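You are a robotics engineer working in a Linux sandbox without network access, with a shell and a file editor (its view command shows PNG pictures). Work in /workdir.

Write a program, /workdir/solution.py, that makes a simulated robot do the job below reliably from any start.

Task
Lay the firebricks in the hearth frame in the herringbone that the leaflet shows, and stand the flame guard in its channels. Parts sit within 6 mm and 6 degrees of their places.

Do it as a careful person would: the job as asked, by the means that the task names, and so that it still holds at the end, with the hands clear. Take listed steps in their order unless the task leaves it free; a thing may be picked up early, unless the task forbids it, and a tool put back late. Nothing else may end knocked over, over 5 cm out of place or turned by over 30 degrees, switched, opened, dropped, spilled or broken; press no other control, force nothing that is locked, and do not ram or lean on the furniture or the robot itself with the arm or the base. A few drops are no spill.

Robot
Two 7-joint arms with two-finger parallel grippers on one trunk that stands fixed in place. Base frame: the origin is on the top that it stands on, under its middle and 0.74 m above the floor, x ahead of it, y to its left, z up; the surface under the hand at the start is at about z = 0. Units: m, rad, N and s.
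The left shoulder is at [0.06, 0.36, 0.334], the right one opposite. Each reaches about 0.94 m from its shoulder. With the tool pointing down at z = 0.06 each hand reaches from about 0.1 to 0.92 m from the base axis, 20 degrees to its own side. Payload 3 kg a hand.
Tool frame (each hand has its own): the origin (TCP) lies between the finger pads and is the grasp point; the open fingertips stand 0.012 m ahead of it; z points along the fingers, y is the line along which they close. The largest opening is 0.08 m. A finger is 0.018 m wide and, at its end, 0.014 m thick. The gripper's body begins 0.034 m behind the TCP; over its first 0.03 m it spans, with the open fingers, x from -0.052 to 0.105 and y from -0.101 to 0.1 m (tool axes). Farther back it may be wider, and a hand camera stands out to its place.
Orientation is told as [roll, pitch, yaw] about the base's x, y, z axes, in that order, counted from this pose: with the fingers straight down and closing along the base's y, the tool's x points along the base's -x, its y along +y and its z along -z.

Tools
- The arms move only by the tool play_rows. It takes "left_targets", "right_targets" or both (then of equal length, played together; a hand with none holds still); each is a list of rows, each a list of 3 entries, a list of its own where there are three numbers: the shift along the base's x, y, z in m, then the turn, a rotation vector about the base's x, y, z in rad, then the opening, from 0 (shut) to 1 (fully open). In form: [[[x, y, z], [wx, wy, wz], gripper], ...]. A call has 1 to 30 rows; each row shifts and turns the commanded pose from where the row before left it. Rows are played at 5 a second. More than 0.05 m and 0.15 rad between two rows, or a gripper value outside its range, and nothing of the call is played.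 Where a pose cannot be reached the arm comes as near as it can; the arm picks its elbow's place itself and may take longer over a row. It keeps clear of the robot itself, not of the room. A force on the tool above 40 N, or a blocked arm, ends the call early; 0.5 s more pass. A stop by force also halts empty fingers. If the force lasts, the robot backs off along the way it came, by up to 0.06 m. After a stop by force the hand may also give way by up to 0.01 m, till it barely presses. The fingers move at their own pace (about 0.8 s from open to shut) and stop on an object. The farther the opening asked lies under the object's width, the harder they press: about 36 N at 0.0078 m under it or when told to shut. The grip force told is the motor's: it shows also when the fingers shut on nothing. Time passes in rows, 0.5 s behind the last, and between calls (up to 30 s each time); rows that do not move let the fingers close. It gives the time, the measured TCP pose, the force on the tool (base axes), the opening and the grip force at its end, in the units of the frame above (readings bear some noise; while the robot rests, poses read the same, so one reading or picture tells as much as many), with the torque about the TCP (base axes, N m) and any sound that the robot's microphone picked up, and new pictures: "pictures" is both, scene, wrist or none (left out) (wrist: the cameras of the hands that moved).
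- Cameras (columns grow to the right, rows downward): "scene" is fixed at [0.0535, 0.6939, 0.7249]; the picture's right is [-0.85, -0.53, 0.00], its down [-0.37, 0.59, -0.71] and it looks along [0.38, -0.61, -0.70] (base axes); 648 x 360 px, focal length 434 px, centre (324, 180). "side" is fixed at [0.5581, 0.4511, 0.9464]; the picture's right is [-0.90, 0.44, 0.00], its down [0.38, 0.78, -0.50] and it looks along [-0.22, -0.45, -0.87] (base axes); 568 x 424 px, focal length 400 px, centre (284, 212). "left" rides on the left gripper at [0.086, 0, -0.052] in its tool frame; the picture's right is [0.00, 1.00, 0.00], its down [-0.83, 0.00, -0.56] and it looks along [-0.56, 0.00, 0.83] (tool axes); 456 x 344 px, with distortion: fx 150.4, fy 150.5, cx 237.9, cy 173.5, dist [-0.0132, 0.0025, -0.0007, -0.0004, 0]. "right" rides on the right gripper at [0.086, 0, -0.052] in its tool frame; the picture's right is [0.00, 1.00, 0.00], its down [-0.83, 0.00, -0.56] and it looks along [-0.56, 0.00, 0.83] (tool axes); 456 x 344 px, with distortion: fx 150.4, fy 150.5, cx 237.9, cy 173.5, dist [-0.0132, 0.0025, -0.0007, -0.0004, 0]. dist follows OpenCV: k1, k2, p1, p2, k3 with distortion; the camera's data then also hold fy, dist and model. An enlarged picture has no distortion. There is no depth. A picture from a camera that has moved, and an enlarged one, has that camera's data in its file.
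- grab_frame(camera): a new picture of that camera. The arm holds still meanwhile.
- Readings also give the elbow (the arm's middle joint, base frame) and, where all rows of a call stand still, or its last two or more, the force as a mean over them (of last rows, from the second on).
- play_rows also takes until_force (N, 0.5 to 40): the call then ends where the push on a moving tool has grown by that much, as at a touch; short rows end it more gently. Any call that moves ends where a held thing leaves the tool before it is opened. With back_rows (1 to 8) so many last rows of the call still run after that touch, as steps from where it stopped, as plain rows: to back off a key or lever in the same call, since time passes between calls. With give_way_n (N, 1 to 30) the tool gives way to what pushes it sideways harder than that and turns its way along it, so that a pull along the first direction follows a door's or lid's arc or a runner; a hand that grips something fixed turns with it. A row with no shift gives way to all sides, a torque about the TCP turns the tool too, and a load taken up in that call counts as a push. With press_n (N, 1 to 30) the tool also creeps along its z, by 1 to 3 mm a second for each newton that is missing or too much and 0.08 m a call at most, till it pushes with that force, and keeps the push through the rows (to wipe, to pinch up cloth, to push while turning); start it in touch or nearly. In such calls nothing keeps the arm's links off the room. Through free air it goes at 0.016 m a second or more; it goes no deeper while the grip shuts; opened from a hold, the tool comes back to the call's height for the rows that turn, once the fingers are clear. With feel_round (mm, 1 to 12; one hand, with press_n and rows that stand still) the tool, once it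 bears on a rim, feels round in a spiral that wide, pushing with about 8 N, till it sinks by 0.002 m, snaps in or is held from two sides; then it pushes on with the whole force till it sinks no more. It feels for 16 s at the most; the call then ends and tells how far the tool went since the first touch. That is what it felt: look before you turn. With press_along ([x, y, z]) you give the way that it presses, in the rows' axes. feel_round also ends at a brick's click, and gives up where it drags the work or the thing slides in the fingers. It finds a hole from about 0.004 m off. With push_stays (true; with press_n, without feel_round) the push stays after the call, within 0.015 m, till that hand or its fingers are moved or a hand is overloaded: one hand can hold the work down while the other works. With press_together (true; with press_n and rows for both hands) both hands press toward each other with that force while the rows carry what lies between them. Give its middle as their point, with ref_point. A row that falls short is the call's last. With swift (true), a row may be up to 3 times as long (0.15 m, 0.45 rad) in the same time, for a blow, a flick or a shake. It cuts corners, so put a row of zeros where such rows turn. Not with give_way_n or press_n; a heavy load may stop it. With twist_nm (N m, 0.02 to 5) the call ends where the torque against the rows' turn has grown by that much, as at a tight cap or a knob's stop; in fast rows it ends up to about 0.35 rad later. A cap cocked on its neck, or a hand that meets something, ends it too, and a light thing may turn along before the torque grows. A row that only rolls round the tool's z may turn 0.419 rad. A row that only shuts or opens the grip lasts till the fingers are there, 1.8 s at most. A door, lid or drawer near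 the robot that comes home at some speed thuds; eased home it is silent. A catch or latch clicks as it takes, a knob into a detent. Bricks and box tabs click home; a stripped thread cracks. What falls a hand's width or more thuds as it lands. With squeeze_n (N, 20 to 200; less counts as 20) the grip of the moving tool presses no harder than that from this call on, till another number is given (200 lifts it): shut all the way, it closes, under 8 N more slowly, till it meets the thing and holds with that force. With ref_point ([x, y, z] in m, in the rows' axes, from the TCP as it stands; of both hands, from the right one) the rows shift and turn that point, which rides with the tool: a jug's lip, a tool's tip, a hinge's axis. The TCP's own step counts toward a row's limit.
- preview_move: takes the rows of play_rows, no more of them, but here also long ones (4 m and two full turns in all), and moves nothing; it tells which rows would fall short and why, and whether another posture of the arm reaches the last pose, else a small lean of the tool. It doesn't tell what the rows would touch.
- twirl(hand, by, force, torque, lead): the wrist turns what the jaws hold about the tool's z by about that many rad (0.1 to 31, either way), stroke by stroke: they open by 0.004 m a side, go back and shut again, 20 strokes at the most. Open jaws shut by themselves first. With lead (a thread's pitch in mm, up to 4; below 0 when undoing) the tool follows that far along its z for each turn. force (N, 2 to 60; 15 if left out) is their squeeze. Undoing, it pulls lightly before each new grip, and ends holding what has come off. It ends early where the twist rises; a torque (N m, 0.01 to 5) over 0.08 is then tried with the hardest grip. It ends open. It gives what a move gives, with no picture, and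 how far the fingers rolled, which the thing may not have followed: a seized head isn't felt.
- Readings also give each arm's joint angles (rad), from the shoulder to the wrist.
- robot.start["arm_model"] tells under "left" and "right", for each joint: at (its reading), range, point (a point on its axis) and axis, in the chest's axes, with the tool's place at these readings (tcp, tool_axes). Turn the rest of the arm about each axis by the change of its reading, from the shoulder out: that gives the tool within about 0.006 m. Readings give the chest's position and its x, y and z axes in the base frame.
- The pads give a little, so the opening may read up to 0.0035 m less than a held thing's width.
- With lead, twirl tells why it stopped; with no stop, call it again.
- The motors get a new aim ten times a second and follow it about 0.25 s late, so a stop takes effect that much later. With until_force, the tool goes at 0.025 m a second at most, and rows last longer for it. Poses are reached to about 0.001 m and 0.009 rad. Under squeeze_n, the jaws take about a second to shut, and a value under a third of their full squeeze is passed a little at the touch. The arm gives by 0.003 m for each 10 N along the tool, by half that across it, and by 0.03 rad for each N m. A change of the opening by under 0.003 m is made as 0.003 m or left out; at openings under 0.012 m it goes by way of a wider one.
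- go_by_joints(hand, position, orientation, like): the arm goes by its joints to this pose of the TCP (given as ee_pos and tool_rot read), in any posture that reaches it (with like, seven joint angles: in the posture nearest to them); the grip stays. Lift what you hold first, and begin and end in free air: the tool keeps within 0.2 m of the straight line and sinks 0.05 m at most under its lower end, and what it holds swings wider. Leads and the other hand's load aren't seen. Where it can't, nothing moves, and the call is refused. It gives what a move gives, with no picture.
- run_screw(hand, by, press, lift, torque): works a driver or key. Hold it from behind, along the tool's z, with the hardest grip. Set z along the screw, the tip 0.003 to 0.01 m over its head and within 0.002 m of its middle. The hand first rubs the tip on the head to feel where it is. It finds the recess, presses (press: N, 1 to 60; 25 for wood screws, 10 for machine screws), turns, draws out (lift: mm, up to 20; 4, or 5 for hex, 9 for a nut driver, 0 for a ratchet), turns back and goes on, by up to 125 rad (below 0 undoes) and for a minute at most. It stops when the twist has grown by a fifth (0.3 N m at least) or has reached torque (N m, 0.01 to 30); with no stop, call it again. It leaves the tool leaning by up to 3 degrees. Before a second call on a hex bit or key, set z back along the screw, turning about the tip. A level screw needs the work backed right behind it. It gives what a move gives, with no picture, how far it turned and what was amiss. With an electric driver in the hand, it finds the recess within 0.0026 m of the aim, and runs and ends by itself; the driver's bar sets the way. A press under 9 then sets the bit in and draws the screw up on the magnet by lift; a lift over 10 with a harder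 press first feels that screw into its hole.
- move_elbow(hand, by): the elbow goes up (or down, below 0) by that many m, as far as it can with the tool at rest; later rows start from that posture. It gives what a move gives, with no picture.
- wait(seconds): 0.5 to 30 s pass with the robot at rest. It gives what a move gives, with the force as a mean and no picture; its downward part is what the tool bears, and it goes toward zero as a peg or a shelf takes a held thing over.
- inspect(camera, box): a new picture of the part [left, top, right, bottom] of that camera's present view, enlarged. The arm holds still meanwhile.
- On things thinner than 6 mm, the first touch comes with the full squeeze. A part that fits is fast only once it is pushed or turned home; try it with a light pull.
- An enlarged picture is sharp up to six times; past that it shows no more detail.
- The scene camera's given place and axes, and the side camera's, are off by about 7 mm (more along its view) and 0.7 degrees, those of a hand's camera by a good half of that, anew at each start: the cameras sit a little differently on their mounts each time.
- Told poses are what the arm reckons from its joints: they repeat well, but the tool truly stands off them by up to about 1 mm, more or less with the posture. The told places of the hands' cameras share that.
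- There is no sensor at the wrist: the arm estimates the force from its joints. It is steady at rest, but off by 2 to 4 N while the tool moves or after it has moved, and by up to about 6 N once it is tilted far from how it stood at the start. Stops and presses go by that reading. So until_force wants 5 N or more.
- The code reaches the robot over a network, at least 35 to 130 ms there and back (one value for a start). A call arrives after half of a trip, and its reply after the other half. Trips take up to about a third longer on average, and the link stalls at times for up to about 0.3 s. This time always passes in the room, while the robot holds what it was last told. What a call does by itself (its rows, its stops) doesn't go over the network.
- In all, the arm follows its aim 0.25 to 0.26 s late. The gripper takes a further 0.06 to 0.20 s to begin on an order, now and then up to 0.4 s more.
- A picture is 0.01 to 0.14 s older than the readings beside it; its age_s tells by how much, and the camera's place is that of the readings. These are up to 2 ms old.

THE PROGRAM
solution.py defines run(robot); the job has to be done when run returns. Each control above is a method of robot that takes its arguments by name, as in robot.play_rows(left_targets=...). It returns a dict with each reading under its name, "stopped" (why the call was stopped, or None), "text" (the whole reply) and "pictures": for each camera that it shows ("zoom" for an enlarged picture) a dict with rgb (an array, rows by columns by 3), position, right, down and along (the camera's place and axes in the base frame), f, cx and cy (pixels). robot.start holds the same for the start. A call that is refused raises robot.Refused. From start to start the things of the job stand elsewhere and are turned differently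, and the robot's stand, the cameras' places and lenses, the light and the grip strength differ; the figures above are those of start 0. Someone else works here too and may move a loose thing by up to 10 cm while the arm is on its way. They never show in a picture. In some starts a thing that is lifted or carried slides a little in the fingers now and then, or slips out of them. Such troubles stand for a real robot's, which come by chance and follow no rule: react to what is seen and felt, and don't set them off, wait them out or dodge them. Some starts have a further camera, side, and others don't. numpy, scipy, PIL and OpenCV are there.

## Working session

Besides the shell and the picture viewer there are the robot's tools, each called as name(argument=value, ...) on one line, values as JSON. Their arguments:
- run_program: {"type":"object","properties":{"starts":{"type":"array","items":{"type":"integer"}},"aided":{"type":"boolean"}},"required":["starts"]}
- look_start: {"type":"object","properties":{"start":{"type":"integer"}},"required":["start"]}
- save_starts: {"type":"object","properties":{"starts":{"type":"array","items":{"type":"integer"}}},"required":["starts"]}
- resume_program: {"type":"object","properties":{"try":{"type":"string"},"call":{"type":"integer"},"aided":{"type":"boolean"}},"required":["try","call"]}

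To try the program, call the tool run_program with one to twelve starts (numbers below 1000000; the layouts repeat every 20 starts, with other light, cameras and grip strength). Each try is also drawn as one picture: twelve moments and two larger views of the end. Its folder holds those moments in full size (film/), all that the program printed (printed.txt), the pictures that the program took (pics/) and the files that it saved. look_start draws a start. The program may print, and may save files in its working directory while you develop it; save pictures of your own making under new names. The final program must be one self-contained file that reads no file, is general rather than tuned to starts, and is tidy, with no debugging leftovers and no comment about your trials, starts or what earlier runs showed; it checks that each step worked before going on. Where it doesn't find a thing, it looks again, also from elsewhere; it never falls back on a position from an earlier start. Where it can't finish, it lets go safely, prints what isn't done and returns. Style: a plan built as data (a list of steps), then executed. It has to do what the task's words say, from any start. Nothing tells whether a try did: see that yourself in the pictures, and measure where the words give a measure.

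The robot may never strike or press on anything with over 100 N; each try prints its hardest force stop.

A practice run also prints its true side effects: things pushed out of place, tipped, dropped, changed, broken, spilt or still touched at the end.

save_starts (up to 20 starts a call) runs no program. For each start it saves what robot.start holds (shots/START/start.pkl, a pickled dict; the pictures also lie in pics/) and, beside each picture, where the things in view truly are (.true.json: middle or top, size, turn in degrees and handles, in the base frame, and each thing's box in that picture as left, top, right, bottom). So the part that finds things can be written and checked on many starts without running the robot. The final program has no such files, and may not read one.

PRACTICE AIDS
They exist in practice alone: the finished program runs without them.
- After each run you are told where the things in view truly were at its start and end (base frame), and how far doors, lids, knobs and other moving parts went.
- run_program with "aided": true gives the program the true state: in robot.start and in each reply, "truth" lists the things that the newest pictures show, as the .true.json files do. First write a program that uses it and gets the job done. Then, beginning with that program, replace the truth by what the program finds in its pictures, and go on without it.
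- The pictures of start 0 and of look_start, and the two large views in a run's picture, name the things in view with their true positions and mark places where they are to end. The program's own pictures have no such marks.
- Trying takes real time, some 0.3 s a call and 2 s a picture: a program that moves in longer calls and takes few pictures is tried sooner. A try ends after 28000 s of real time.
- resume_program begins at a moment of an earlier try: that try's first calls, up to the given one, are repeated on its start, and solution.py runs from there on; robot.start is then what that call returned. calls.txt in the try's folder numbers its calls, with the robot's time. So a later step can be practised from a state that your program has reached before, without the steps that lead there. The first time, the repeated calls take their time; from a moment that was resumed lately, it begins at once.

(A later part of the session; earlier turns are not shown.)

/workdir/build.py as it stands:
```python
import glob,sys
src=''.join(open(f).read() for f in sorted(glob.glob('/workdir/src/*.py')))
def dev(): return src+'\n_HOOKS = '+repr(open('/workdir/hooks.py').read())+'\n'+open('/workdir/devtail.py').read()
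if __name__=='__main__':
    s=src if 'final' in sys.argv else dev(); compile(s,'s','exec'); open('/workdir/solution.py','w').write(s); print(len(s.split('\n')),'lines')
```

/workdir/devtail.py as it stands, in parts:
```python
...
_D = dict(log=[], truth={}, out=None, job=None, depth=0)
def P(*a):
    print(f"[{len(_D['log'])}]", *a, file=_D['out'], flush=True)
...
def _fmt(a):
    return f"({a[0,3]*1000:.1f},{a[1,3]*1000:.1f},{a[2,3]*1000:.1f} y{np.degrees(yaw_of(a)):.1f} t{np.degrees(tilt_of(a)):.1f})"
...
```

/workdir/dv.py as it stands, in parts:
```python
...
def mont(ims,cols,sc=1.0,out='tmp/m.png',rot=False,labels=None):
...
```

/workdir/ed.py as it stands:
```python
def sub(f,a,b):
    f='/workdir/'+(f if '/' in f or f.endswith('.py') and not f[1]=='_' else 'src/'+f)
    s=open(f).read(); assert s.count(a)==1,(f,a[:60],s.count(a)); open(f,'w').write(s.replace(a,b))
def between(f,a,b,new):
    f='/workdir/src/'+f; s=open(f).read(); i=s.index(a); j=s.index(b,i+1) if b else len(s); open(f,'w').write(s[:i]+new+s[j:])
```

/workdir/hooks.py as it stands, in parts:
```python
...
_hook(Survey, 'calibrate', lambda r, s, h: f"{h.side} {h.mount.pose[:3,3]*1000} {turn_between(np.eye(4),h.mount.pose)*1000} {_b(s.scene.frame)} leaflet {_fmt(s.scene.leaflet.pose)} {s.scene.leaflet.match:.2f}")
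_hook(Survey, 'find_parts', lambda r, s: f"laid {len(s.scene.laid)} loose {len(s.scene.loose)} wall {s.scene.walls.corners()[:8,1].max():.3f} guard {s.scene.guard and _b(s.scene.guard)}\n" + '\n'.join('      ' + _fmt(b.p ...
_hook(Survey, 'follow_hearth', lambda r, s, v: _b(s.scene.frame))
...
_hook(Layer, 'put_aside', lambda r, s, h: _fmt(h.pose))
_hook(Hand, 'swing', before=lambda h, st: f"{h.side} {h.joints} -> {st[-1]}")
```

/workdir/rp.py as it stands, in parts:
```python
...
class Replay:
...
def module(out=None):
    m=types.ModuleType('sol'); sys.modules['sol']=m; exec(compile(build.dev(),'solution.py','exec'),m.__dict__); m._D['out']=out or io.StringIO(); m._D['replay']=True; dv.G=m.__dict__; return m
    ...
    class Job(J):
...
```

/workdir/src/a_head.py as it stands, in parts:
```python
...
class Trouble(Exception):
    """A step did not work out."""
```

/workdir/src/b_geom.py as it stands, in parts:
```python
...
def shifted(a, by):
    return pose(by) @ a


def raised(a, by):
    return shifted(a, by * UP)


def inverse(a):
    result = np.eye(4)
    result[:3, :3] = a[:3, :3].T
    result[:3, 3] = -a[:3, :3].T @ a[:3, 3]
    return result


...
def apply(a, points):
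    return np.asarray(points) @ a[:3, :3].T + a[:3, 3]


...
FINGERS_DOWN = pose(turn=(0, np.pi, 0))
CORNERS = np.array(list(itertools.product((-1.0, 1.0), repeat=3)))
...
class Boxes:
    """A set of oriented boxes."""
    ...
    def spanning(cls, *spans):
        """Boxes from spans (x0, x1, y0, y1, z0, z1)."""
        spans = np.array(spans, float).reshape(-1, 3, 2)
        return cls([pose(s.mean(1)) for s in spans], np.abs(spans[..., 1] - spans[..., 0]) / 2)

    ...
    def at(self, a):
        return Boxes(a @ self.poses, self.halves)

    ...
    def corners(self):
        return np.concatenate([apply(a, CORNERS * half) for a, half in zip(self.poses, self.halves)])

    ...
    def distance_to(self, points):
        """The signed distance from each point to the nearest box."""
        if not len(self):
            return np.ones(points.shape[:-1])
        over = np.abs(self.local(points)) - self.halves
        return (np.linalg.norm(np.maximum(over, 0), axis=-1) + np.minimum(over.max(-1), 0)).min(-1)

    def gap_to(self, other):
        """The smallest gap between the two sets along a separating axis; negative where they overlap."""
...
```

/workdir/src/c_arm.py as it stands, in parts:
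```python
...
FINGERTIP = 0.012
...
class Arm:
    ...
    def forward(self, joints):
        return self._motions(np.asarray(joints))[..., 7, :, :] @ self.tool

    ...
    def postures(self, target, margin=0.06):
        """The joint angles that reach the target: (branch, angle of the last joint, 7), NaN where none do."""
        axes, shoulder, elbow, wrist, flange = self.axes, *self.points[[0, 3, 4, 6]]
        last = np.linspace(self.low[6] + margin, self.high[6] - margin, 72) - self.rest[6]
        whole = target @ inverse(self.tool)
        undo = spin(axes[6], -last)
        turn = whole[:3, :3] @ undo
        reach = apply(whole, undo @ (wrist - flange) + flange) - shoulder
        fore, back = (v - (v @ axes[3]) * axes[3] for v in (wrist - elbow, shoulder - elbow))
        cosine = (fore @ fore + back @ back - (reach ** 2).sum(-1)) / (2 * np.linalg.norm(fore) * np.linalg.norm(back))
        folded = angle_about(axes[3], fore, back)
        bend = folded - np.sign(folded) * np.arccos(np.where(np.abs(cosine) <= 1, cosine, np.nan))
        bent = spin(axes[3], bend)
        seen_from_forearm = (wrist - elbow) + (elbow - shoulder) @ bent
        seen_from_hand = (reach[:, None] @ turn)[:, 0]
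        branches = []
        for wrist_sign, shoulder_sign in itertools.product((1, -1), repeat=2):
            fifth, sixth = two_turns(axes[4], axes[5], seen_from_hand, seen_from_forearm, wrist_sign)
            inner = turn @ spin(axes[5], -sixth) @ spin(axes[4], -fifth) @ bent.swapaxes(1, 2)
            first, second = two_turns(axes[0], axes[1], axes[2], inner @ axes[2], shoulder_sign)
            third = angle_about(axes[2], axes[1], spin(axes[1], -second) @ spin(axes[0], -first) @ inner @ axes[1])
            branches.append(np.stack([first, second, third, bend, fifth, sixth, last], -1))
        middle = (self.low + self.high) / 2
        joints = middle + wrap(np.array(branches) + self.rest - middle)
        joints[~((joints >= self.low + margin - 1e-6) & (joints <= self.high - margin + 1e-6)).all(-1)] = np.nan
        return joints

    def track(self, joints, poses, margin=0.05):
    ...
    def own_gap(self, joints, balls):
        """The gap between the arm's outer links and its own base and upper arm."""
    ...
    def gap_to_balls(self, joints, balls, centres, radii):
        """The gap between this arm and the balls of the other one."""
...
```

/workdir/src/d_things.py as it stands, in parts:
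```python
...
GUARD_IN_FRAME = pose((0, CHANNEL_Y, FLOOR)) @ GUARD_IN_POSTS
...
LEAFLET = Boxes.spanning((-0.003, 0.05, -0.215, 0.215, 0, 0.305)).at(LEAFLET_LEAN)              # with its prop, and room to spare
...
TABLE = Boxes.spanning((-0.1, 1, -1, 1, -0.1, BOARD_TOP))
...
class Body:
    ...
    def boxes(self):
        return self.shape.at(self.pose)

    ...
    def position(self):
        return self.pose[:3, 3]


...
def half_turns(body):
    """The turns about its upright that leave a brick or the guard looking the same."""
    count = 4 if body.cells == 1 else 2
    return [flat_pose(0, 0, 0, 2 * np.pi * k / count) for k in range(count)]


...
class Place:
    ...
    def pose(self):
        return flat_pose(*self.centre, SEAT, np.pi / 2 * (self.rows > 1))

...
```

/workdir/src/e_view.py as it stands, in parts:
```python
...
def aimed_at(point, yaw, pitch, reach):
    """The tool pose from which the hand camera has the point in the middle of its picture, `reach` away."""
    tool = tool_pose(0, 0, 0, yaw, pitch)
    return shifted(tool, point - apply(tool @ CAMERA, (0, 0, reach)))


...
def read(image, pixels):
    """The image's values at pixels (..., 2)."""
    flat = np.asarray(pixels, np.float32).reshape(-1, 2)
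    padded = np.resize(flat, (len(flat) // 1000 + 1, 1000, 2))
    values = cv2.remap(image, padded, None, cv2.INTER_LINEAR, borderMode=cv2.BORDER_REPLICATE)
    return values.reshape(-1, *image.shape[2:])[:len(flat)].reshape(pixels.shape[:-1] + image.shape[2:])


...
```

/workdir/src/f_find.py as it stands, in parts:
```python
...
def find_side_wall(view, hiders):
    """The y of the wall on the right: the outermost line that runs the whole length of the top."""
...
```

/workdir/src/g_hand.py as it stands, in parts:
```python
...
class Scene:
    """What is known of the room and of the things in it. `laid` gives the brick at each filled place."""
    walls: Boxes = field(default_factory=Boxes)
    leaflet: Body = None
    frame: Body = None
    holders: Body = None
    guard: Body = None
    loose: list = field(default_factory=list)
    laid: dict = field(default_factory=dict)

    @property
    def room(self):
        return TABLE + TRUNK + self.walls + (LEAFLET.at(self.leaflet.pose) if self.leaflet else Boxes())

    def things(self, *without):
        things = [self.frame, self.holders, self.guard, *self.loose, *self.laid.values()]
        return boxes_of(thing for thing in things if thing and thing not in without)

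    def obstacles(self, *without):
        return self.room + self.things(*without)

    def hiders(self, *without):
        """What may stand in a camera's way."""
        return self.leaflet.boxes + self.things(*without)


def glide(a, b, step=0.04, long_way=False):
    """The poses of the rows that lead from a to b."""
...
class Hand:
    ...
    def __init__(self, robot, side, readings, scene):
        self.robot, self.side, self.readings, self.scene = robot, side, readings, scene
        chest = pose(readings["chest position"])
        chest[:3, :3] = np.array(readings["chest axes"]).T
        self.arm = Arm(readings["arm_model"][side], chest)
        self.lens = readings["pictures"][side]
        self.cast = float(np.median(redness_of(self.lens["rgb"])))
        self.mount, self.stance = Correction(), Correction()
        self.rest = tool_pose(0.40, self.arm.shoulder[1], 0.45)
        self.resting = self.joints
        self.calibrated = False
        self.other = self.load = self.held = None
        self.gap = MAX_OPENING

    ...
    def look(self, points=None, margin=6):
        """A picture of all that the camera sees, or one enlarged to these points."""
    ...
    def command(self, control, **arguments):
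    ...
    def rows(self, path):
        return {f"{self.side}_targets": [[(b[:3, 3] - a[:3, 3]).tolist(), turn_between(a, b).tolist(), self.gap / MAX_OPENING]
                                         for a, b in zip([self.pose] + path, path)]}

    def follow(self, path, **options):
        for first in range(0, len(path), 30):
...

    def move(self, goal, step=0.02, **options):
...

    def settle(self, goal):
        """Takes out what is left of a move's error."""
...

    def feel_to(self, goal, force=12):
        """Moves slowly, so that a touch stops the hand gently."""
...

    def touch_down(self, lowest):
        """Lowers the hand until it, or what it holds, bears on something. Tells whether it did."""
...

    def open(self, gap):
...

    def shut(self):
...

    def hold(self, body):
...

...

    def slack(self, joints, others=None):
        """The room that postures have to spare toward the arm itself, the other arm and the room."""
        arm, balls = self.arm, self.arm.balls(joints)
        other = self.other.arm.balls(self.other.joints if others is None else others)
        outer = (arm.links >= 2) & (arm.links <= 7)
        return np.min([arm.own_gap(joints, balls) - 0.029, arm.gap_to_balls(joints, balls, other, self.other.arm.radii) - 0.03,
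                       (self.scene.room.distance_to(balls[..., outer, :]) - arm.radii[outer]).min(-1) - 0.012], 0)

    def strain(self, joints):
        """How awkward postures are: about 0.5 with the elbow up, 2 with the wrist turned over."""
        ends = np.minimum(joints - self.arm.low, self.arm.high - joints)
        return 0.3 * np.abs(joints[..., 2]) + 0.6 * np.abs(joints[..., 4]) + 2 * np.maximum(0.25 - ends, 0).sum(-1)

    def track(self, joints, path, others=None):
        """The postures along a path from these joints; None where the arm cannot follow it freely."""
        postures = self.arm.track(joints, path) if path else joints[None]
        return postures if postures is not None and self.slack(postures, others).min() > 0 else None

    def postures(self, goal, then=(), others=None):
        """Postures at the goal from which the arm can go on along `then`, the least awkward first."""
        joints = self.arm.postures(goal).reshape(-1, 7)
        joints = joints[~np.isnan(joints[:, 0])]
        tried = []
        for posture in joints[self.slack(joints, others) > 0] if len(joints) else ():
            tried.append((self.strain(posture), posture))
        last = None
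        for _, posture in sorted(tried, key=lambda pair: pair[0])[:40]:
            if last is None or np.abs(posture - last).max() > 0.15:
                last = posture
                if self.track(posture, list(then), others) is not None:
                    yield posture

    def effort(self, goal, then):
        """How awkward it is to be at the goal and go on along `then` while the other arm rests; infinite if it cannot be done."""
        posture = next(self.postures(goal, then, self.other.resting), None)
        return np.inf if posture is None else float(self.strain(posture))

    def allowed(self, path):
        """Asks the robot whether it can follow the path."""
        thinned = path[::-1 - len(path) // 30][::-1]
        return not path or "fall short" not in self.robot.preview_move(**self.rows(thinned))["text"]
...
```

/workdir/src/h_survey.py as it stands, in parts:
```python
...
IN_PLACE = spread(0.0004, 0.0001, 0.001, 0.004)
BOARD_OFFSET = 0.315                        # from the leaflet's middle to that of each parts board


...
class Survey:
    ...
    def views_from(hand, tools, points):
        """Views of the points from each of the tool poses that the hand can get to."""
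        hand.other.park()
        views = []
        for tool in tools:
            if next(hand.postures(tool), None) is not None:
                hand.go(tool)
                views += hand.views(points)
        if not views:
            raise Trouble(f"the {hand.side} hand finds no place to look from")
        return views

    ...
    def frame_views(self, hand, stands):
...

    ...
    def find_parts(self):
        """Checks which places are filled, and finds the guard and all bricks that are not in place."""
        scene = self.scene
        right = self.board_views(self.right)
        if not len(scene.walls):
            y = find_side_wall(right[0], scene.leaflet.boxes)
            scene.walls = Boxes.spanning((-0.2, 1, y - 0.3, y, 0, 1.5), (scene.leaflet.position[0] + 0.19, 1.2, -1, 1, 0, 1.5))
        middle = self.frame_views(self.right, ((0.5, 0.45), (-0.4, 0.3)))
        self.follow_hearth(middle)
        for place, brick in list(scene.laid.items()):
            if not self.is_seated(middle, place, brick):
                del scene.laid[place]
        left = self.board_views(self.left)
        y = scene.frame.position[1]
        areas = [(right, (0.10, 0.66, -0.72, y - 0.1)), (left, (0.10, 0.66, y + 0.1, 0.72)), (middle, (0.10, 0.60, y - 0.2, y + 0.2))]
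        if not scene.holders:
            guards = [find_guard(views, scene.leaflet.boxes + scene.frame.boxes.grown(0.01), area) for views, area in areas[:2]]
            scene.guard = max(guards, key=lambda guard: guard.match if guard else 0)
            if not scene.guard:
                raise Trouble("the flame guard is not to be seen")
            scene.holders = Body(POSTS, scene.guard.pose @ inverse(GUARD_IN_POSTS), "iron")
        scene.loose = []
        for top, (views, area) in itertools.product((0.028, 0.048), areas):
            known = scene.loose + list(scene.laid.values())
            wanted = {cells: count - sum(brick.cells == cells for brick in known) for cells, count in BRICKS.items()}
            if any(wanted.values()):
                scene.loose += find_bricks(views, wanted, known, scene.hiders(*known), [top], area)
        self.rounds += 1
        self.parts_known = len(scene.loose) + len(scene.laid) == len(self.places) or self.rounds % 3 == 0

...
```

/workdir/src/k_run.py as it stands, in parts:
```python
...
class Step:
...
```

```bash
cd /workdir && cp -r src src_v1 && cat > tmp/e1.py <<'E'
import sys; sys.path.insert(0,'.')
from ed import *
sub('g_hand.py','''    walls: Boxes = field(default_factory=Boxes)
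    leaflet: Body = None
''','''    wall: float = None
    leaflet: Body = None
''')
sub('g_hand.py','''        return TABLE + TRUNK + self.walls + (LEAFLET.at(self.leaflet.pose) if self.leaflet else Boxes())
''','''        room = TABLE + TRUNK + SIDE_WALL.at(pose((0, self.wall or NEAREST_WALL, 0)))
        return room + (LEAFLET + BACK_WALL).at(self.leaflet.pose) if self.leaflet else room
''')
sub('g_hand.py','''"""What is known of the room and of the things in it. `laid` gives the brick at each filled place."""''',
 '''"""What is known of the room and of the things in it. `wall` is the side wall's y; `laid` gives the brick at each filled place."""''')
sub('d_things.py','''TRUNK = ''','''SIDE_WALL, BACK_WALL = Boxes.spanning((-0.5, 1, -0.3, 0, 0, 1.5)), Boxes.spanning((0.18, 0.5, -1, 1, 0, 1.5))    # the latter from the leaflet
NEAREST_WALL = -0.53                        # until the side wall has been seen, the right arm keeps inside this y
TRUNK = ''')
sub('g_hand.py','''        self.resting = self.joints
        self.calibrated''','''        self.resting = min(self.arm.postures(self.rest), key=self.strain)
        self.calibrated''')
sub('c_arm.py','''        """The joint angles that reach the target: (branch, angle of the last joint, 7), NaN where none do."""''','''        """All sets of joint angles that reach the target, for a range of angles of the last joint."""''')
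sub('c_arm.py','''        joints[~((joints >= self.low + margin - 1e-6) & (joints <= self.high - margin + 1e-6)).all(-1)] = np.nan
        return joints
''','''        return joints[((joints >= self.low + margin - 1e-6) & (joints <= self.high - margin + 1e-6)).all(-1)]
''')
between('g_hand.py','    def slack(',None,'''    def slack(self, joints, others=None):
        """The room that postures have to spare toward the arm itself, the other arm and the room."""
        arm, balls = self.arm, self.arm.balls(joints)
        other = self.other.arm.balls(self.other.joints if others is None else others)
        outer = (arm.links >= 2) & (arm.links <= 7)
        return np.min([arm.own_gap(joints, balls) - 0.029, arm.gap_to_balls(joints, balls, other, self.other.arm.radii) - 0.03,
                       (self.scene.room.distance_to(balls[..., outer, :]) - arm.radii[outer]).min(-1) - 0.02], 0)

    def strain(self, joints):
        """How awkward postures are: about 0.5 with the elbow up, 2 with the wrist turned over."""
        ends = np.minimum(joints - self.arm.low, self.arm.high - joints)
        return 0.3 * np.abs(joints[..., 2]) + 0.6 * np.abs(joints[..., 4]) + 2 * np.maximum(0.25 - ends, 0).sum(-1)

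    def track(self, joints, path, others=None):
        """The postures along a path from these joints; None where the arm cannot follow it freely."""
        postures = self.arm.track(joints, path) if path else joints[None]
        if postures is None:
            return None
        slack = self.slack(np.vstack([joints, postures]), others)
        return postures if slack.min() > min(0.0, slack[0] - 0.002) else None

    def postures(self, goal, then=(), others=None):
        """Pairs (effort, posture) at the goal from which the arm can go on along `then`, the easiest first."""
        joints = self.arm.postures(goal)
        slack = self.slack(joints, others) if len(joints) else np.zeros(0)
        efforts, last = self.strain(joints) + 20 * np.maximum(0.015 - slack, 0), np.inf
        for k in sorted(np.flatnonzero(slack > 0), key=lambda k: efforts[k])[:40]:
            if np.abs(joints[k] - last).max() > 0.15:
                last = joints[k]
                if self.track(last, list(then), others) is not None:
                    yield efforts[k], last

    def effort(self, goal, then=()):
        """How awkward it is to be at the goal and go on along `then` while the other arm rests; infinite if it cannot be done."""
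        return next(self.postures(goal, then, self.other.resting), [np.inf])[0]

    def allowed(self, path):
        """Asks the robot whether it can follow the path."""
        thinned = path[::-1 - len(path) // 30][::-1]
        return not path or "fall short" not in self.robot.preview_move(**self.rows(thinned))["text"]

    def routes(self, goal):
        """Paths to the goal, up, across and down, on which the hand and its load touch nothing; the lowest first."""
        start, shell, things = self.pose, self.shell, self.scene.obstacles(self.load)
        step = 0.025 if self.load else 0.04
        for height, detour, long_way in itertools.product((0.0, 0.075, 0.095, 0.125, 0.18, 0.32), (False, True), (False, True)):
            a, b = (raised(end, max(0.0, height - end[2, 3])) for end in (start, goal))
            across = glide(a, b, step, long_way)
            if detour:
                middle = across[len(across) // 2]
                middle = shifted(middle, (0.37 - middle[0, 3], 0, 0))
                across = glide(a, middle, step) + glide(middle, b, step)
            if all(shell.at(tool).gap_to(things) > 0.009 for tool in across[::-1] + [a]):
                yield glide(start, a, 0.02) + [a] + across + [b] + glide(b, goal, 0.025)

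    def sweep(self, start, goal):
        """Postures by way of which the arm gets from one posture to another untouched; None if the search finds none."""
        shell, things = self.shell, self.scene.obstacles(self.load)
        least_slack = min(0.0, self.slack(np.array([start, goal])).min()) - 0.004
        least_gap = min(0.015, *(shell.at(self.arm.forward(end)).gap_to(things) - 0.002 for end in (start, goal)))

        def free(a, b):
            between = np.linspace(a, b, int(np.abs(b - a).max() / 0.05) + 2)
            return self.slack(between).min() > least_slack and all(shell.at(tool).gap_to(things) > least_gap for tool in self.arm.forward(between))

        if least_gap < 0.005:
            return None
        dice, trees, found = np.random.default_rng(0), ([[start]], [[goal]]), [start, goal] if free(start, goal) else None
        for n in range(0 if found else 400):
            branch = trees[n % 2][dice.integers(len(trees[n % 2]))]
            step = dice.normal((0, -0.15, 0, -0.15, 0, 0, 0), 0.25) + dice.uniform(0, 0.4) * ((goal, start)[n % 2] - branch[-1])
            branch = branch + [np.clip(branch[-1] + step, self.arm.low + 0.08, self.arm.high - 0.08)]
            if free(*branch[-2:]):
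                trees[n % 2].append(branch)
                nearest = min(trees[1 - n % 2], key=lambda other: np.linalg.norm(other[-1] - branch[-1]))
                if free(branch[-1], nearest[-1]):
                    found = (branch + nearest[::-1])[::(1, -1)[n % 2]]
                    break
        stops = []
        while found and len(found) > 1:
            skip = next(k for k in range(len(found) - 1, 0, -1) if k == 1 or free(found[0], found[k]))
            stops += list(np.linspace(found[0], found[skip], int(np.abs(found[skip] - found[0]).max() / 0.9) + 2)[1:])
            found = found[skip:]
        return stops or None

    def swing(self, posture):
        """Rises clear of the things and goes by the joints into the posture. Tells whether there was a way."""
        for rise in (0.0, 0.03) if self.pose[2, 3] > 0.12 else (0.03, 0.0):
            climb = glide(self.pose, raised(self.pose, rise), 0.01) if rise else []
            start = self.arm.track(self.joints, [self.pose] + climb)
            stops = start is not None and self.sweep(start[-1], posture)
            if stops and self.allowed(climb):
                self.follow(climb)
                break
        else:
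            return False
        for stop in stops:
            tool = self.arm.forward(stop)
            orientation = Rotation.from_matrix((tool @ FINGERS_DOWN)[:3, :3]).as_euler("xyz")
            try:
                self.command(self.robot.go_by_joints, hand=self.side, position=tool[:3, 3].tolist(),
                             orientation=orientation.tolist(), like=stop.tolist())
            except self.robot.Refused:
                return False
        return True

    def travel(self, choices):
        """Goes to one of the choices (goal, then), so that the arm can go on along `then`. Gives that choice's index."""
        best = {k: found for k, choice in enumerate(choices) for found in itertools.islice(self.postures(*choice), 1)}
        order = sorted(best, key=lambda k: 2 * best[k][0] + 0.3 * abs(best[k][1][6] - self.joints[6]))
        for k in order:
            goal, then = choices[k]
            for path in itertools.islice(self.routes(goal), 8):
                postures = self.track(self.joints, path + list(then))
                if postures is not None and self.strain(postures[len(path) - 1]) < best[k][0] + 0.6 and self.allowed(path + list(then)):
                    self.follow(path)
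                    return k
        for k, above in itertools.product(order, (0.03, 0.0, 0.08)):
            goal, then = choices[k]
            descent = glide(raised(goal, above), goal, 0.015)
            for _, posture in itertools.islice(self.postures(raised(goal, above), descent + list(then)), 3):
                if self.swing(posture) and self.allowed(descent + list(then)):
                    self.follow(descent)
                    return k
        raise Trouble(f"the {self.side} arm finds no way")

    def go(self, goal):
        self.travel([(goal, ())])

    @property
    def parked(self):
        return np.abs(self.joints - self.resting).max() < 0.1

    def park(self):
        """Takes the arm out of the other's way, always in the same posture."""
        if not self.parked and not self.swing(self.resting):
            self.go(self.rest)


''')
sub('h_survey.py','''        if not len(scene.walls):
            y = find_side_wall(right[0], scene.leaflet.boxes)
            scene.walls = Boxes.spanning((-0.2, 1, y - 0.3, y, 0, 1.5), (scene.leaflet.position[0] + 0.19, 1.2, -1, 1, 0, 1.5))
''','''        if not scene.wall:
            scene.wall = max(find_side_wall(right[0], scene.leaflet.boxes), scene.leaflet.position[1] - WALL_OFFSET)
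''')
sub('h_survey.py','''BOARD_OFFSET = 0.315                        # from the leaflet's middle to that of each parts board
''','''BOARD_OFFSET, WALL_OFFSET = 0.315, 0.6      # from the leaflet's middle to that of each parts board, and at most to the side wall
''')
sub('h_survey.py','''            if next(hand.postures(tool), None) is not None:''','''            if hand.effort(tool) < np.inf:''')
sub('hooks.py','''wall {s.scene.walls.corners()[:8,1].max():.3f}''','''wall {s.scene.wall:.3f}''')
sub('hooks.py','''before=lambda h, st: f"{h.side} {h.joints} -> {st[-1]}")''','''lambda r, h, q: f"{r} {h.side} -> {q} off {np.abs(h.joints-q).max():.3f}")''')
E
python tmp/e1.py && python - <<'E'
import sys; sys.path.insert(0,'.')
from rp import *
m=module(); R=Replay('runs/012_start9'); J=m.Job(R)
for h in J.hands: print(h.resting, h.slack(h.resting), h.joints, h.slack(h.joints)); 
import time; t=time.time(); print(J.hands[0].sweep(J.hands[0].joints,J.hands[0].resting), time.time()-t)
print(J.hands[0].arm.low,J.hands[0].arm.high)
E
```

```text
[-0.1 -0.7  0.1  2.4  0.   1.4 -0. ] 0.15625221524888736 [-0.  -0.1  0.   2.2  0.   1.1 -0. ] 0.14746374267118886
[-0.1 -0.7  0.1  2.4  0.   1.4 -0. ] 0.030288290885413394 [ 0.5  0.3  0.1  1.6 -0.   1.2  0.5] 0.09811638270691657
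[array([-0.1, -0.7,  0.1,  2.4,  0. ,  1.4, -0. ])] 0.005772590637207031
[-2.9 -1.7 -2.9  0.1 -2.9 -0.6 -3.6] [2.9 1.7 2.9 3.  2.9 3.1 2.1]
```

```bash
cd /workdir && python - <<'E'
s=open('build.py').read()
s=s.replace("def dev(): return src+'\\n_HOOKS = '+repr(open('/workdir/hooks.py').read())+","PROBE=[a for a in sys.argv[1:] if a.endswith('.py')]\ndef dev(): return src+'\\n_HOOKS = '+repr(open('/workdir/hooks.py').read()+''.join(open(p).read() for p in PROBE))+")
open('build.py','w').write(s)
E
cat build.py; cat > tmp/pg1.py <<'E'
def _guard_probe(job):
    sc, hand = job.scene, job.hands[1]
    g = sc.guard; hand.other.park()
    def T(tag):
        t = [t for t in _D['truth'] or [] if t['name'] in ('flame guard', 'hearth frame')]
        P(tag, _fmt(hand.pose), hand.opening, hand.readings['right_wrist_force'], hand.readings['right_torque'], [(x['centre'], x['yaw'], x['tilt']) for x in t])
    for yaw, pitch in ((0.0, 0.0), (0.5, 0.3), (-0.5, 0.3)):
        hand.go(aimed_at(g.position, yaw, pitch, 0.19))
        hand.look(g.boxes.corners())
        for s in (-1, 1): hand.look(apply(g.pose, CORNERS * (0.02, 0.02, 0.03) + (s * 0.105, 0, 0)))
    T('looked')
    GRIP = pose((0, 0, 0.030 - 0.025 + FINGERTIP)) @ FINGERS_DOWN
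    hand.gap = 0.03
    turns = half_turns(g)
    k = hand.travel([(raised(g.pose @ t @ GRIP, 0.04), [g.pose @ t @ GRIP]) for t in turns])
    g.pose = g.pose @ turns[k]
    hand.look(); hand.look(apply(g.pose, CORNERS * (0.02, 0.02, 0.03) + (-0.105, 0, 0)))
    hand.feel_to(g.pose @ GRIP); T('at grip')
    hand.shut(); T('shut'); hand.hold(g)
    hand.look()
    hand.feel_to(raised(hand.pose, 0.04)); T('lifted')
    hand.look(); hand.look(apply(g.pose, CORNERS * (0.02, 0.02, 0.03) + (-0.085, 0, 0)))
    seats = [sc.frame.pose @ GUARD_IN_FRAME @ t @ inverse(hand.held) for t in turns]
    k = hand.travel([(raised(s, 0.04), [s]) for s in seats]); seat = seats[k]
    views = hand.views(sc.frame.boxes.corners()); T('over')
    hand.settle(raised(seat, 0.030)); hand.look(); hand.look(apply(g.pose, CORNERS * (0.02, 0.02, 0.03) + (-0.095, 0, -0.01))); T('above')
    r = hand.robot.inspect(camera='scene', box=[160, 100, 480, 280])
    print(hand.touch_down(raised(seat, -0.002))); T('down')
    hand.look(); T('down')
    hand.open(0.012); hand.move(raised(hand.pose, 0.05)); hand.look(); T('open')
    job.survey.frame_views(hand, ((0.5, 0.45), (-0.4, 0.3))); T('end')
    job.ok = True
_mp = make_plan
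def make_plan(job):
    job.ok = False
    p = _mp(job)
    return p[:5] + [Step('guard', lambda: job.ok, partial(_guard_probe, job), 1), p[-1]]
E
python build.py tmp/pg1.py
```

```text
import glob,sys
src=''.join(open(f).read() for f in sorted(glob.glob('/workdir/src/*.py')))
PROBE=[a for a in sys.argv[1:] if a.endswith('.py')]
def dev(): return src+'\n_HOOKS = '+repr(open('/workdir/hooks.py').read()+''.join(open(p).read() for p in PROBE))+'\n'+open('/workdir/devtail.py').read()
if __name__=='__main__':
    s=src if 'final' in sys.argv else dev(); compile(s,'s','exec'); open('/workdir/solution.py','w').write(s); print(len(s.split('\n')),'lines')
1619 lines
```

run_program(starts=[9,11], aided=true)

```text
start 9: the program ran to its end; ended at 124 s after 112 calls; force stops 0; side effects: none; picture: runs/013_start9/film.png
truly, at the start (base frame, m): hearth frame middle [0.349, 0.064, 0.015], turned -17.0 degrees; long firebrick middle [0.232, -0.391, 0.019], turned -14.0 degrees; square firebrick middle [0.434, -0.351, 0.019], turned 9.0 degrees; long firebrick middle [0.368, -0.225, 0.019], turned 33.0 degrees; square firebrick middle [0.342, -0.352, 0.019], turned -58.0 degrees; long firebrick middle [0.223, -0.308, 0.019], turned 0.0 degrees; long firebrick middle [0.203, -0.16, 0.018], turned -5.0 degrees; long firebrick middle [0.345, 0.299, 0.019], turned -90.0 degrees; long firebrick middle [0.345, 0.431, 0.019], turned -90.0 degrees; long firebrick middle [0.207, 0.282, 0.018], turned -126.0 degrees; square firebrick middle [0.21, 0.402, 0.018], turned -40.0 degrees; square firebrick middle [0.529, 0.399, 0.019], turned 156.0 degrees; long firebrick middle [0.434, 0.506, 0.018], turned -113.0 degrees; flame guard middle [0.51, -0.265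, 0.038], turned -90.0 degrees; firebrick hearth leaflet middle [0.641, 0.05, 0.133], turned -90.0 degrees; parts board middle [0.375, 0.365, 0.004], turned -90.0 degrees
truly, at the end (base frame, m): hearth frame middle [0.349, 0.064, 0.015], turned -17.0 degrees; long firebrick middle [0.231, -0.391, 0.019], turned -14.0 degrees; square firebrick middle [0.433, -0.351, 0.019], turned 9.0 degrees; long firebrick middle [0.367, -0.225, 0.019], turned 34.0 degrees; square firebrick middle [0.341, -0.352, 0.019], turned -58.0 degrees; long firebrick middle [0.222, -0.308, 0.019], turned 0.0 degrees; long firebrick middle [0.203, -0.16, 0.018], turned -5.0 degrees; long firebrick middle [0.345, 0.299, 0.019], turned -90.0 degrees; long firebrick middle [0.345, 0.431, 0.019], turned -90.0 degrees; long firebrick middle [0.207, 0.282, 0.018], turned -126.0 degrees; square firebrick middle [0.21, 0.402, 0.018], turned -40.0 degrees; square firebrick middle [0.529, 0.399, 0.019], turned 156.0 degrees; long firebrick middle [0.434, 0.506, 0.018], turned -113.0 degrees; flame guard middle [0.379, 0.165, 0.034], turned -17.0 degrees; parts board middle [0.375, 0.365, 0.004], turned -90.0 degrees
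False
The hearth is finished.

start 11: the program ran to its end; ended at 116 s after 111 calls; force stops 0; side effects: none; picture: runs/013_start11/film.png
truly, at the start (base frame, m): hearth frame middle [0.343, -0.041, 0.015], turned -85.0 degrees; long firebrick middle [0.284, -0.486, 0.019], turned 40.0 degrees; square firebrick middle [0.361, -0.381, 0.019], turned -15.0 degrees; long firebrick middle [0.328, -0.273, 0.019], turned -54.0 degrees; square firebrick middle [0.46, -0.39, 0.019], turned -133.0 degrees; long firebrick middle [0.226, -0.394, 0.019], turned 1.0 degrees; long firebrick middle [0.216, -0.257, 0.019], turned -78.0 degrees; long firebrick middle [0.36, 0.192, 0.019], turned -3.0 degrees; long firebrick middle [0.387, 0.369, 0.019], turned 71.0 degrees; long firebrick middle [0.234, 0.215, 0.019], turned -52.0 degrees; square firebrick middle [0.48, 0.297, 0.019], turned -152.0 degrees; square firebrick middle [0.489, 0.382, 0.019], turned 42.0 degrees; long firebrick middle [0.257, 0.331, 0.019], turned -92.0 degrees; flame guard middle [0.51, -0.365, 0.038], turned -90.0 degrees; firebrick hearth leaflet middle [0.641, -0.05, 0.133], turned -90.0 degrees; parts board middle [0.375, -0.365, 0.017], turned -90.0 degrees
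truly, at the end (base frame, m): hearth frame middle [0.343, -0.041, 0.015], turned -85.0 degrees; long firebrick middle [0.284, -0.486, 0.019], turned 40.0 degrees; square firebrick middle [0.361, -0.381, 0.019], turned -15.0 degrees; long firebrick middle [0.328, -0.273, 0.019], turned -54.0 degrees; square firebrick middle [0.46, -0.39, 0.019], turned -133.0 degrees; long firebrick middle [0.226, -0.394, 0.019], turned 1.0 degrees; long firebrick middle [0.216, -0.257, 0.019], turned -78.0 degrees; long firebrick middle [0.36, 0.192, 0.019], turned -3.0 degrees; long firebrick middle [0.387, 0.369, 0.019], turned 71.0 degrees; long firebrick middle [0.234, 0.215, 0.019], turned -52.0 degrees; square firebrick middle [0.48, 0.297, 0.019], turned -152.0 degrees; square firebrick middle [0.489, 0.382, 0.019], turned 42.0 degrees; long firebrick middle [0.257, 0.331, 0.019], turned -92.0 degrees; flame guard middle [0.448, -0.033, 0.047], turned 94.0 degrees; parts board middle [0.375, -0.365, 0.017], turned -90.0 degrees
True
The hearth is finished.
```

```bash
cd /workdir && for s in 9 11; do grep -v "^      " runs/013_start$s/out.txt | cut -c1-330; done; cat > tmp/t31.py <<'E'
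import sys; sys.path.insert(0,'.')
from rp import *
R=Replay(sys.argv[1]); ks=[k for k in sorted(R.png) if k>=int(sys.argv[2])][:int(sys.argv[3])]
ims=[(255*(cv2.imread(R.png[k])[...,::-1]/255)**0.7) for k in ks]
ims=[cv2.resize(i,(456,347)) for i in ims]
mont(ims,int(sys.argv[4]) if len(sys.argv)>4 else 3,1.0,labels=ks)
E
python tmp/t31.py runs/013_start9 66 9
```

```text
[1] swing True left -> [-0.1 -0.7  0.1  2.4  0.   1.4 -0. ] off 0.006 1s
[5] read_leaflet (549.0,50.5,0.0 y-0.2 t0.0) m0.00/0 err[200.  -13.5 -15. ] 16.8/0.0 3s
[9] find_frame (347.9,55.4,-6.8 y-17.0 t0.1) m1.00/268 err[ 1.5  0.  -6.8] 0.0/0.1 5s
[10] swing True right -> [-0.1 -0.7  0.1  2.4  0.   1.4 -0. ] off 0.010 2s
[22] calibrate left [-1.8  1.3  1.7] [ 3.1 -1.1 13.9] (346.7,56.3,0.2 y-17.2 t0.0) m1.00/1007 err[0.3 0.9 0.2] -0.2/0.0 leaflet (549.0,50.5,0.0 y-0.2 t0.0) 0.00 11s
[23] swing True left -> [-0.1 -0.7  0.1  2.4  0.   1.4 -0. ] off 0.006 1s
[35] calibrate right [ 1.4 -0.8 -6.6] [-0.9 -6.4  2.7] (345.4,54.5,-0.0 y-17.1 t0.0) m0.99/974 err[-1.  -0.9 -0. ] -0.1/0.0 leaflet (546.2,49.1,0.2 y-0.5 t0.0) 0.91 11s
[51] follow_hearth (345.5,54.5,0.0 y-17.1 t0.0) m1.00/616 err[-0.9 -0.9  0. ] -0.1/0.0 0s
[53] swing True right -> [-0.1 -0.7  0.1  2.4  0.   1.4 -0. ] off 0.006 3s
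[61] find_parts laid 0 loose 12 wall -0.544 guard (508.0,-266.0,38.0 y90.2 t0.0) m1.13/0 err[-2. -1.  0.] 0.2/0.0
[62] swing True left -> [-0.1 -0.7  0.1  2.4  0.   1.4 -0. ] off 0.008 5s
[77] looked (517.5,-271.6,144.2 y151.3 t17.2) 0.08 [-0.1, -1.5, -0.7] [0.17, -0.05, -0.04] [([0.349, 0.064, 0.015], -17.0, 0), ([0.51, -0.265, 0.038], -90.0, 0)]
[82] at grip (507.9,-266.1,55.6 y90.0 t0.1) 0.0301 [-1.0, -0.6, 0.5] [0.04, -0.25, 0.1] [([0.349, 0.064, 0.015], -17.0, 0), ([0.51, -0.265, 0.038], -90.0, 0)]
[83] shut (508.4,-266.1,55.7 y90.0 t0.2) 0.0028 [0.5, -0.7, -0.7] [0.29, -0.33, -0.04] [([0.349, 0.064, 0.015], -17.0, 0), ([0.509, -0.265, 0.038], -90.0, 0)]
[85] lifted (507.4,-265.9,96.2 y90.0 t0.1) 0.0028 [0.4, -0.6, -3.1] [-0.02, -0.06, -0.14] [([0.349, 0.064, 0.015], -17.0, 0), ([0.508, -0.265, 0.079], -90.0, 0)]
[91] over (379.4,164.8,90.7 y162.6 t0.3) 0.0028 [0.1, -2.6, -2.5] [0.26, -0.15, 0.02] [([0.349, 0.064, 0.015], -17.0, 0), ([0.379, 0.166, 0.073], -17.0, 0)]
[96] above (379.2,165.5,81.0 y162.6 t0.3) 0.0028 [-0.2, -0.5, -3.3] [0.15, -0.12, -0.05] [([0.349, 0.064, 0.015], -17.0, 0), ([0.379, 0.166, 0.064], -17.0, 0)]
[98] down (379.3,164.4,51.4 y162.4 t0.2) 0.0031 [0.4, -2.0, -1.2] [0.11, 0.01, 0.44] [([0.349, 0.064, 0.015], -17.0, 0), ([0.379, 0.165, 0.034], -17.0, 0)]
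[99] down (379.3,164.4,51.4 y162.4 t0.2) 0.0031 [0.4, -2.0, -1.2] [0.11, 0.01, 0.44] [([0.349, 0.064, 0.015], -17.0, 0), ([0.379, 0.165, 0.034], -17.0, 0)]
[102] open (379.4,164.2,100.4 y162.4 t0.2) 0.0121 [0.4, -1.6, -0.9] [0.19, -0.12, -0.1] [([0.349, 0.064, 0.015], -17.0, 0), ([0.379, 0.165, 0.034], -17.0, 0)]
[110] end (339.6,53.6,164.2 y-175.0 t17.0) 0.0121 [2.4, -0.4, -1.1] [0.02, 0.2, 0.0] [([0.349, 0.064, 0.015], -17.0, 0), ([0.379, 0.165, 0.034], -17.0, 0)]
[112] swing True right -> [-0.1 -0.7  0.1  2.4  0.   1.4 -0. ] off 0.005 2s
[1] swing True left -> [-0.1 -0.7  0.1  2.4  0.   1.4 -0. ] off 0.004 1s
[5] read_leaflet (543.4,-53.4,0.0 y-0.2 t0.0) m0.00/0 err[200.4 -12.4 -15. ] -5.2/0.0 4s
[9] find_frame (332.2,-44.1,5.5 y-85.7 t0.2) m1.00/272 err[-1.8 -2.4  5.5] -0.7/0.2 5s
[10] swing True right -> [-0.1 -0.7  0.1  2.4  0.   1.4 -0. ] off 0.010 2s
[22] calibrate left [-0.9  0.1  9. ] [7.1 2.9 4. ] (334.4,-41.3,-0.0 y-85.6 t0.0) m1.00/1010 err[ 0.4  0.4 -0. ] -0.6/0.0 leaflet (543.4,-53.4,0.0 y-0.2 t0.0) 0.00 11s
[24] swing True left -> [-0.1 -0.7  0.1  2.4  0.   1.4 -0. ] off 0.014 2s
[36] calibrate right [2.7 2.8 6.8] [ 3.7 -2.7 -4.6] (333.8,-42.4,-0.4 y-85.4 t0.0) m1.00/1005 err[-0.2 -0.7 -0.4] -0.4/0.0 leaflet (545.2,-51.2,1.0 y0.1 t0.1) 1.00 11s
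[52] follow_hearth (334.0,-42.3,-0.3 y-85.4 t0.1) m1.00/646 err[ 0.  -0.6 -0.3] -0.4/0.1 0s
[53] swing True right -> [-0.1 -0.7  0.1  2.4  0.   1.4 -0. ] off 0.006 1s
[61] find_parts laid 0 loose 12 wall -0.642 guard (510.0,-366.0,38.0 y90.2 t0.0) m1.18/0 err[ 0. -1.  0.] 0.2/0.0
[62] swing True left -> [-0.1 -0.7  0.1  2.4  0.   1.4 -0. ] off 0.016 4s
[77] looked (519.7,-371.5,144.4 y151.1 t17.3) 0.08 [-3.0, -1.2, 0.6] [0.18, -0.27, -0.07] [([0.343, -0.041, 0.015], -85.0, 0), ([0.51, -0.365, 0.038], -90.0, 0)]
[82] at grip (509.7,-365.6,55.8 y90.0 t0.2) 0.0295 [-2.4, 1.0, 1.5] [-0.09, -0.17, 0.08] [([0.343, -0.041, 0.015], -85.0, 0), ([0.51, -0.365, 0.038], -90.0, 0)]
[83] shut (509.6,-365.7,55.8 y90.0 t0.2) 0.0029 [-3.0, 1.5, 1.9] [0.18, -0.17, 0.11] [([0.343, -0.041, 0.015], -85.0, 0), ([0.51, -0.365, 0.038], -90.0, 0)]
[85] lifted (509.4,-365.6,96.3 y90.0 t0.2) 0.0029 [-2.6, 1.1, -3.4] [-0.05, -0.23, -0.04] [([0.343, -0.041, 0.015], -85.0, 0), ([0.509, -0.365, 0.078], -90.0, 0)]
[91] over (450.3,-33.0,90.9 y-86.0 t0.5) 0.0029 [-2.8, 0.3, -3.4] [0.02, -0.33, 0.12] [([0.343, -0.041, 0.015], -85.0, 0), ([0.45, -0.033, 0.073], 94.0, 0)]
[96] above (449.6,-33.3,82.0 y-85.5 t0.4) 0.0029 [-3.1, -0.9, -1.9] [0.12, -0.47, 0.05] [([0.343, -0.041, 0.015], -85.0, 0), ([0.449, -0.033, 0.064], 95.0, 0)]
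[98] STOP play_rows stopped in row 5 (right hand): the force on the tool changed by as much as was asked; the commanded pose now lies on the row's line, as far along as the tool got
[98] down (449.1,-33.3,75.9 y-85.5 t0.3) 0.0029 [-3.0, -1.9, -3.4] [0.17, -0.36, -0.02] [([0.343, -0.041, 0.015], -85.0, 0), ([0.449, -0.035, 0.058], 95.0, 2)]
[99] down (449.1,-33.3,75.9 y-85.5 t0.3) 0.0029 [-3.0, -1.9, -3.4] [0.17, -0.36, -0.02] [([0.343, -0.041, 0.015], -85.0, 0), ([0.449, -0.035, 0.058], 95.0, 2)]
[102] open (449.4,-33.0,126.1 y-86.0 t0.3) 0.0118 [-2.5, -1.6, -0.9] [0.01, -0.3, -0.04] [([0.343, -0.041, 0.015], -85.0, 0), ([0.448, -0.033, 0.047], 94.0, 7)]
[110] end (327.9,-43.2,163.8 y-178.1 t17.5) 0.0118 [-3.9, 1.1, -0.8] [-0.01, -0.28, 0.12] [([0.343, -0.041, 0.015], -85.0, 0), ([0.448, -0.033, 0.047], 94.0, 7)]
[111] swing True right -> [-0.1 -0.7  0.1  2.4  0.   1.4 -0. ] off 0.006 1s
```

View /workdir/tmp/m.png

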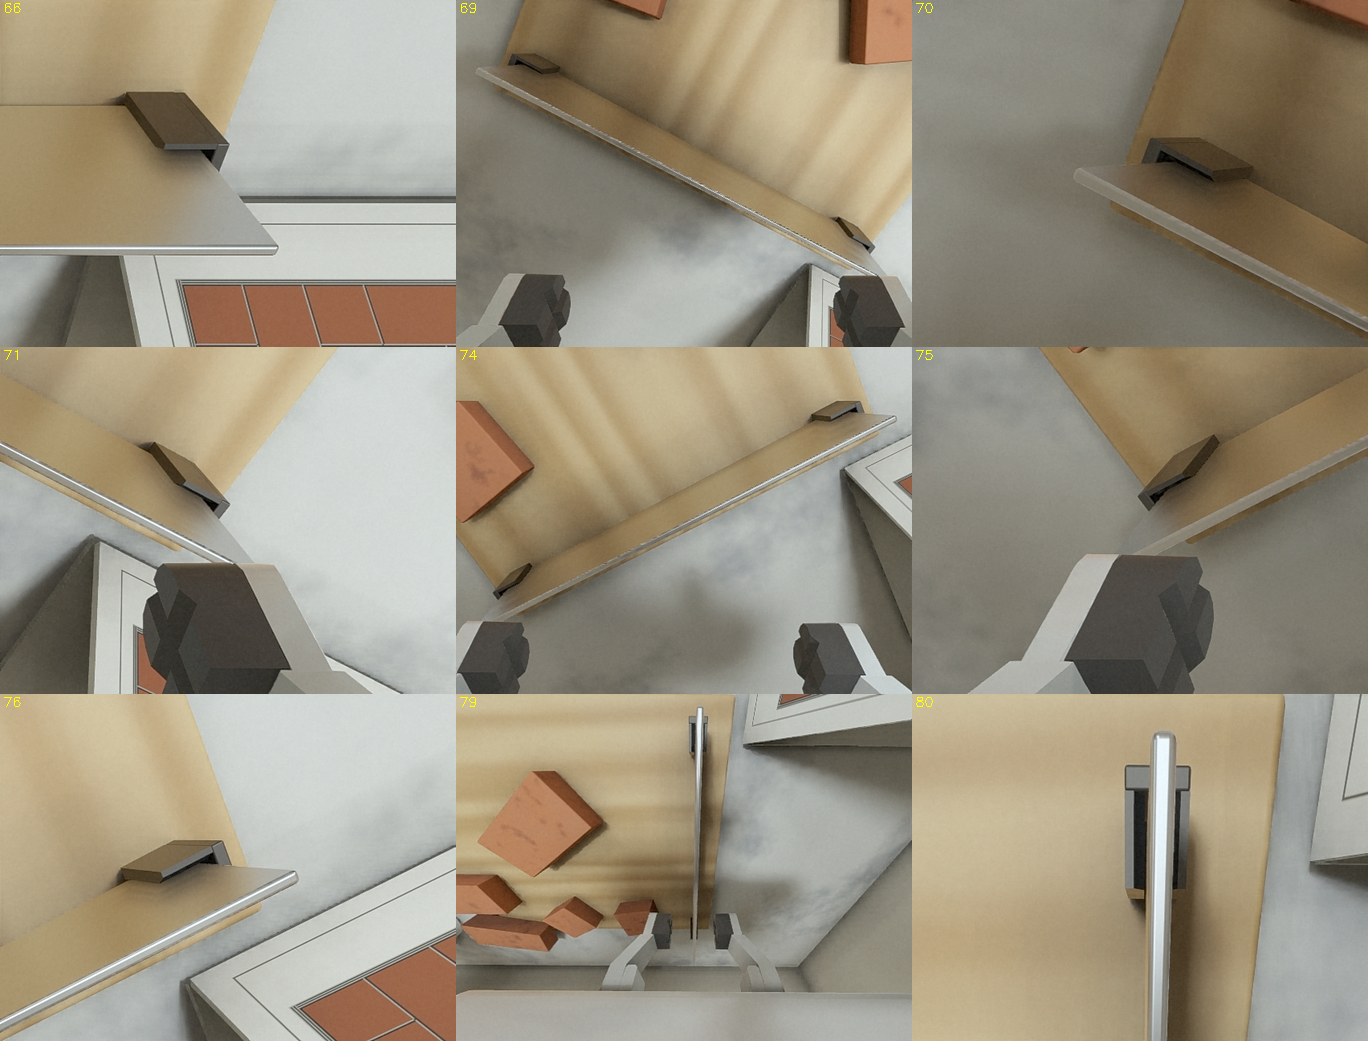

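```bash
cd /workdir && python - <<'E'
import sys; sys.path.insert(0,'.')
from rp import *
ims=[];L=[]
for run in ('runs/013_start9','runs/013_start11'):
    R=Replay(run); ks=[k for k in sorted(R.png) if k>=85]
    for k in [ks[i] for i in (1,2,4,5,7,8)]:
        ims.append(cv2.resize(255*(cv2.imread(R.png[k])[...,::-1]/255)**0.7,(456,347))); L.append(k)
mont(ims,3,1.0,labels=L)
E
```

```text
(no output)
```

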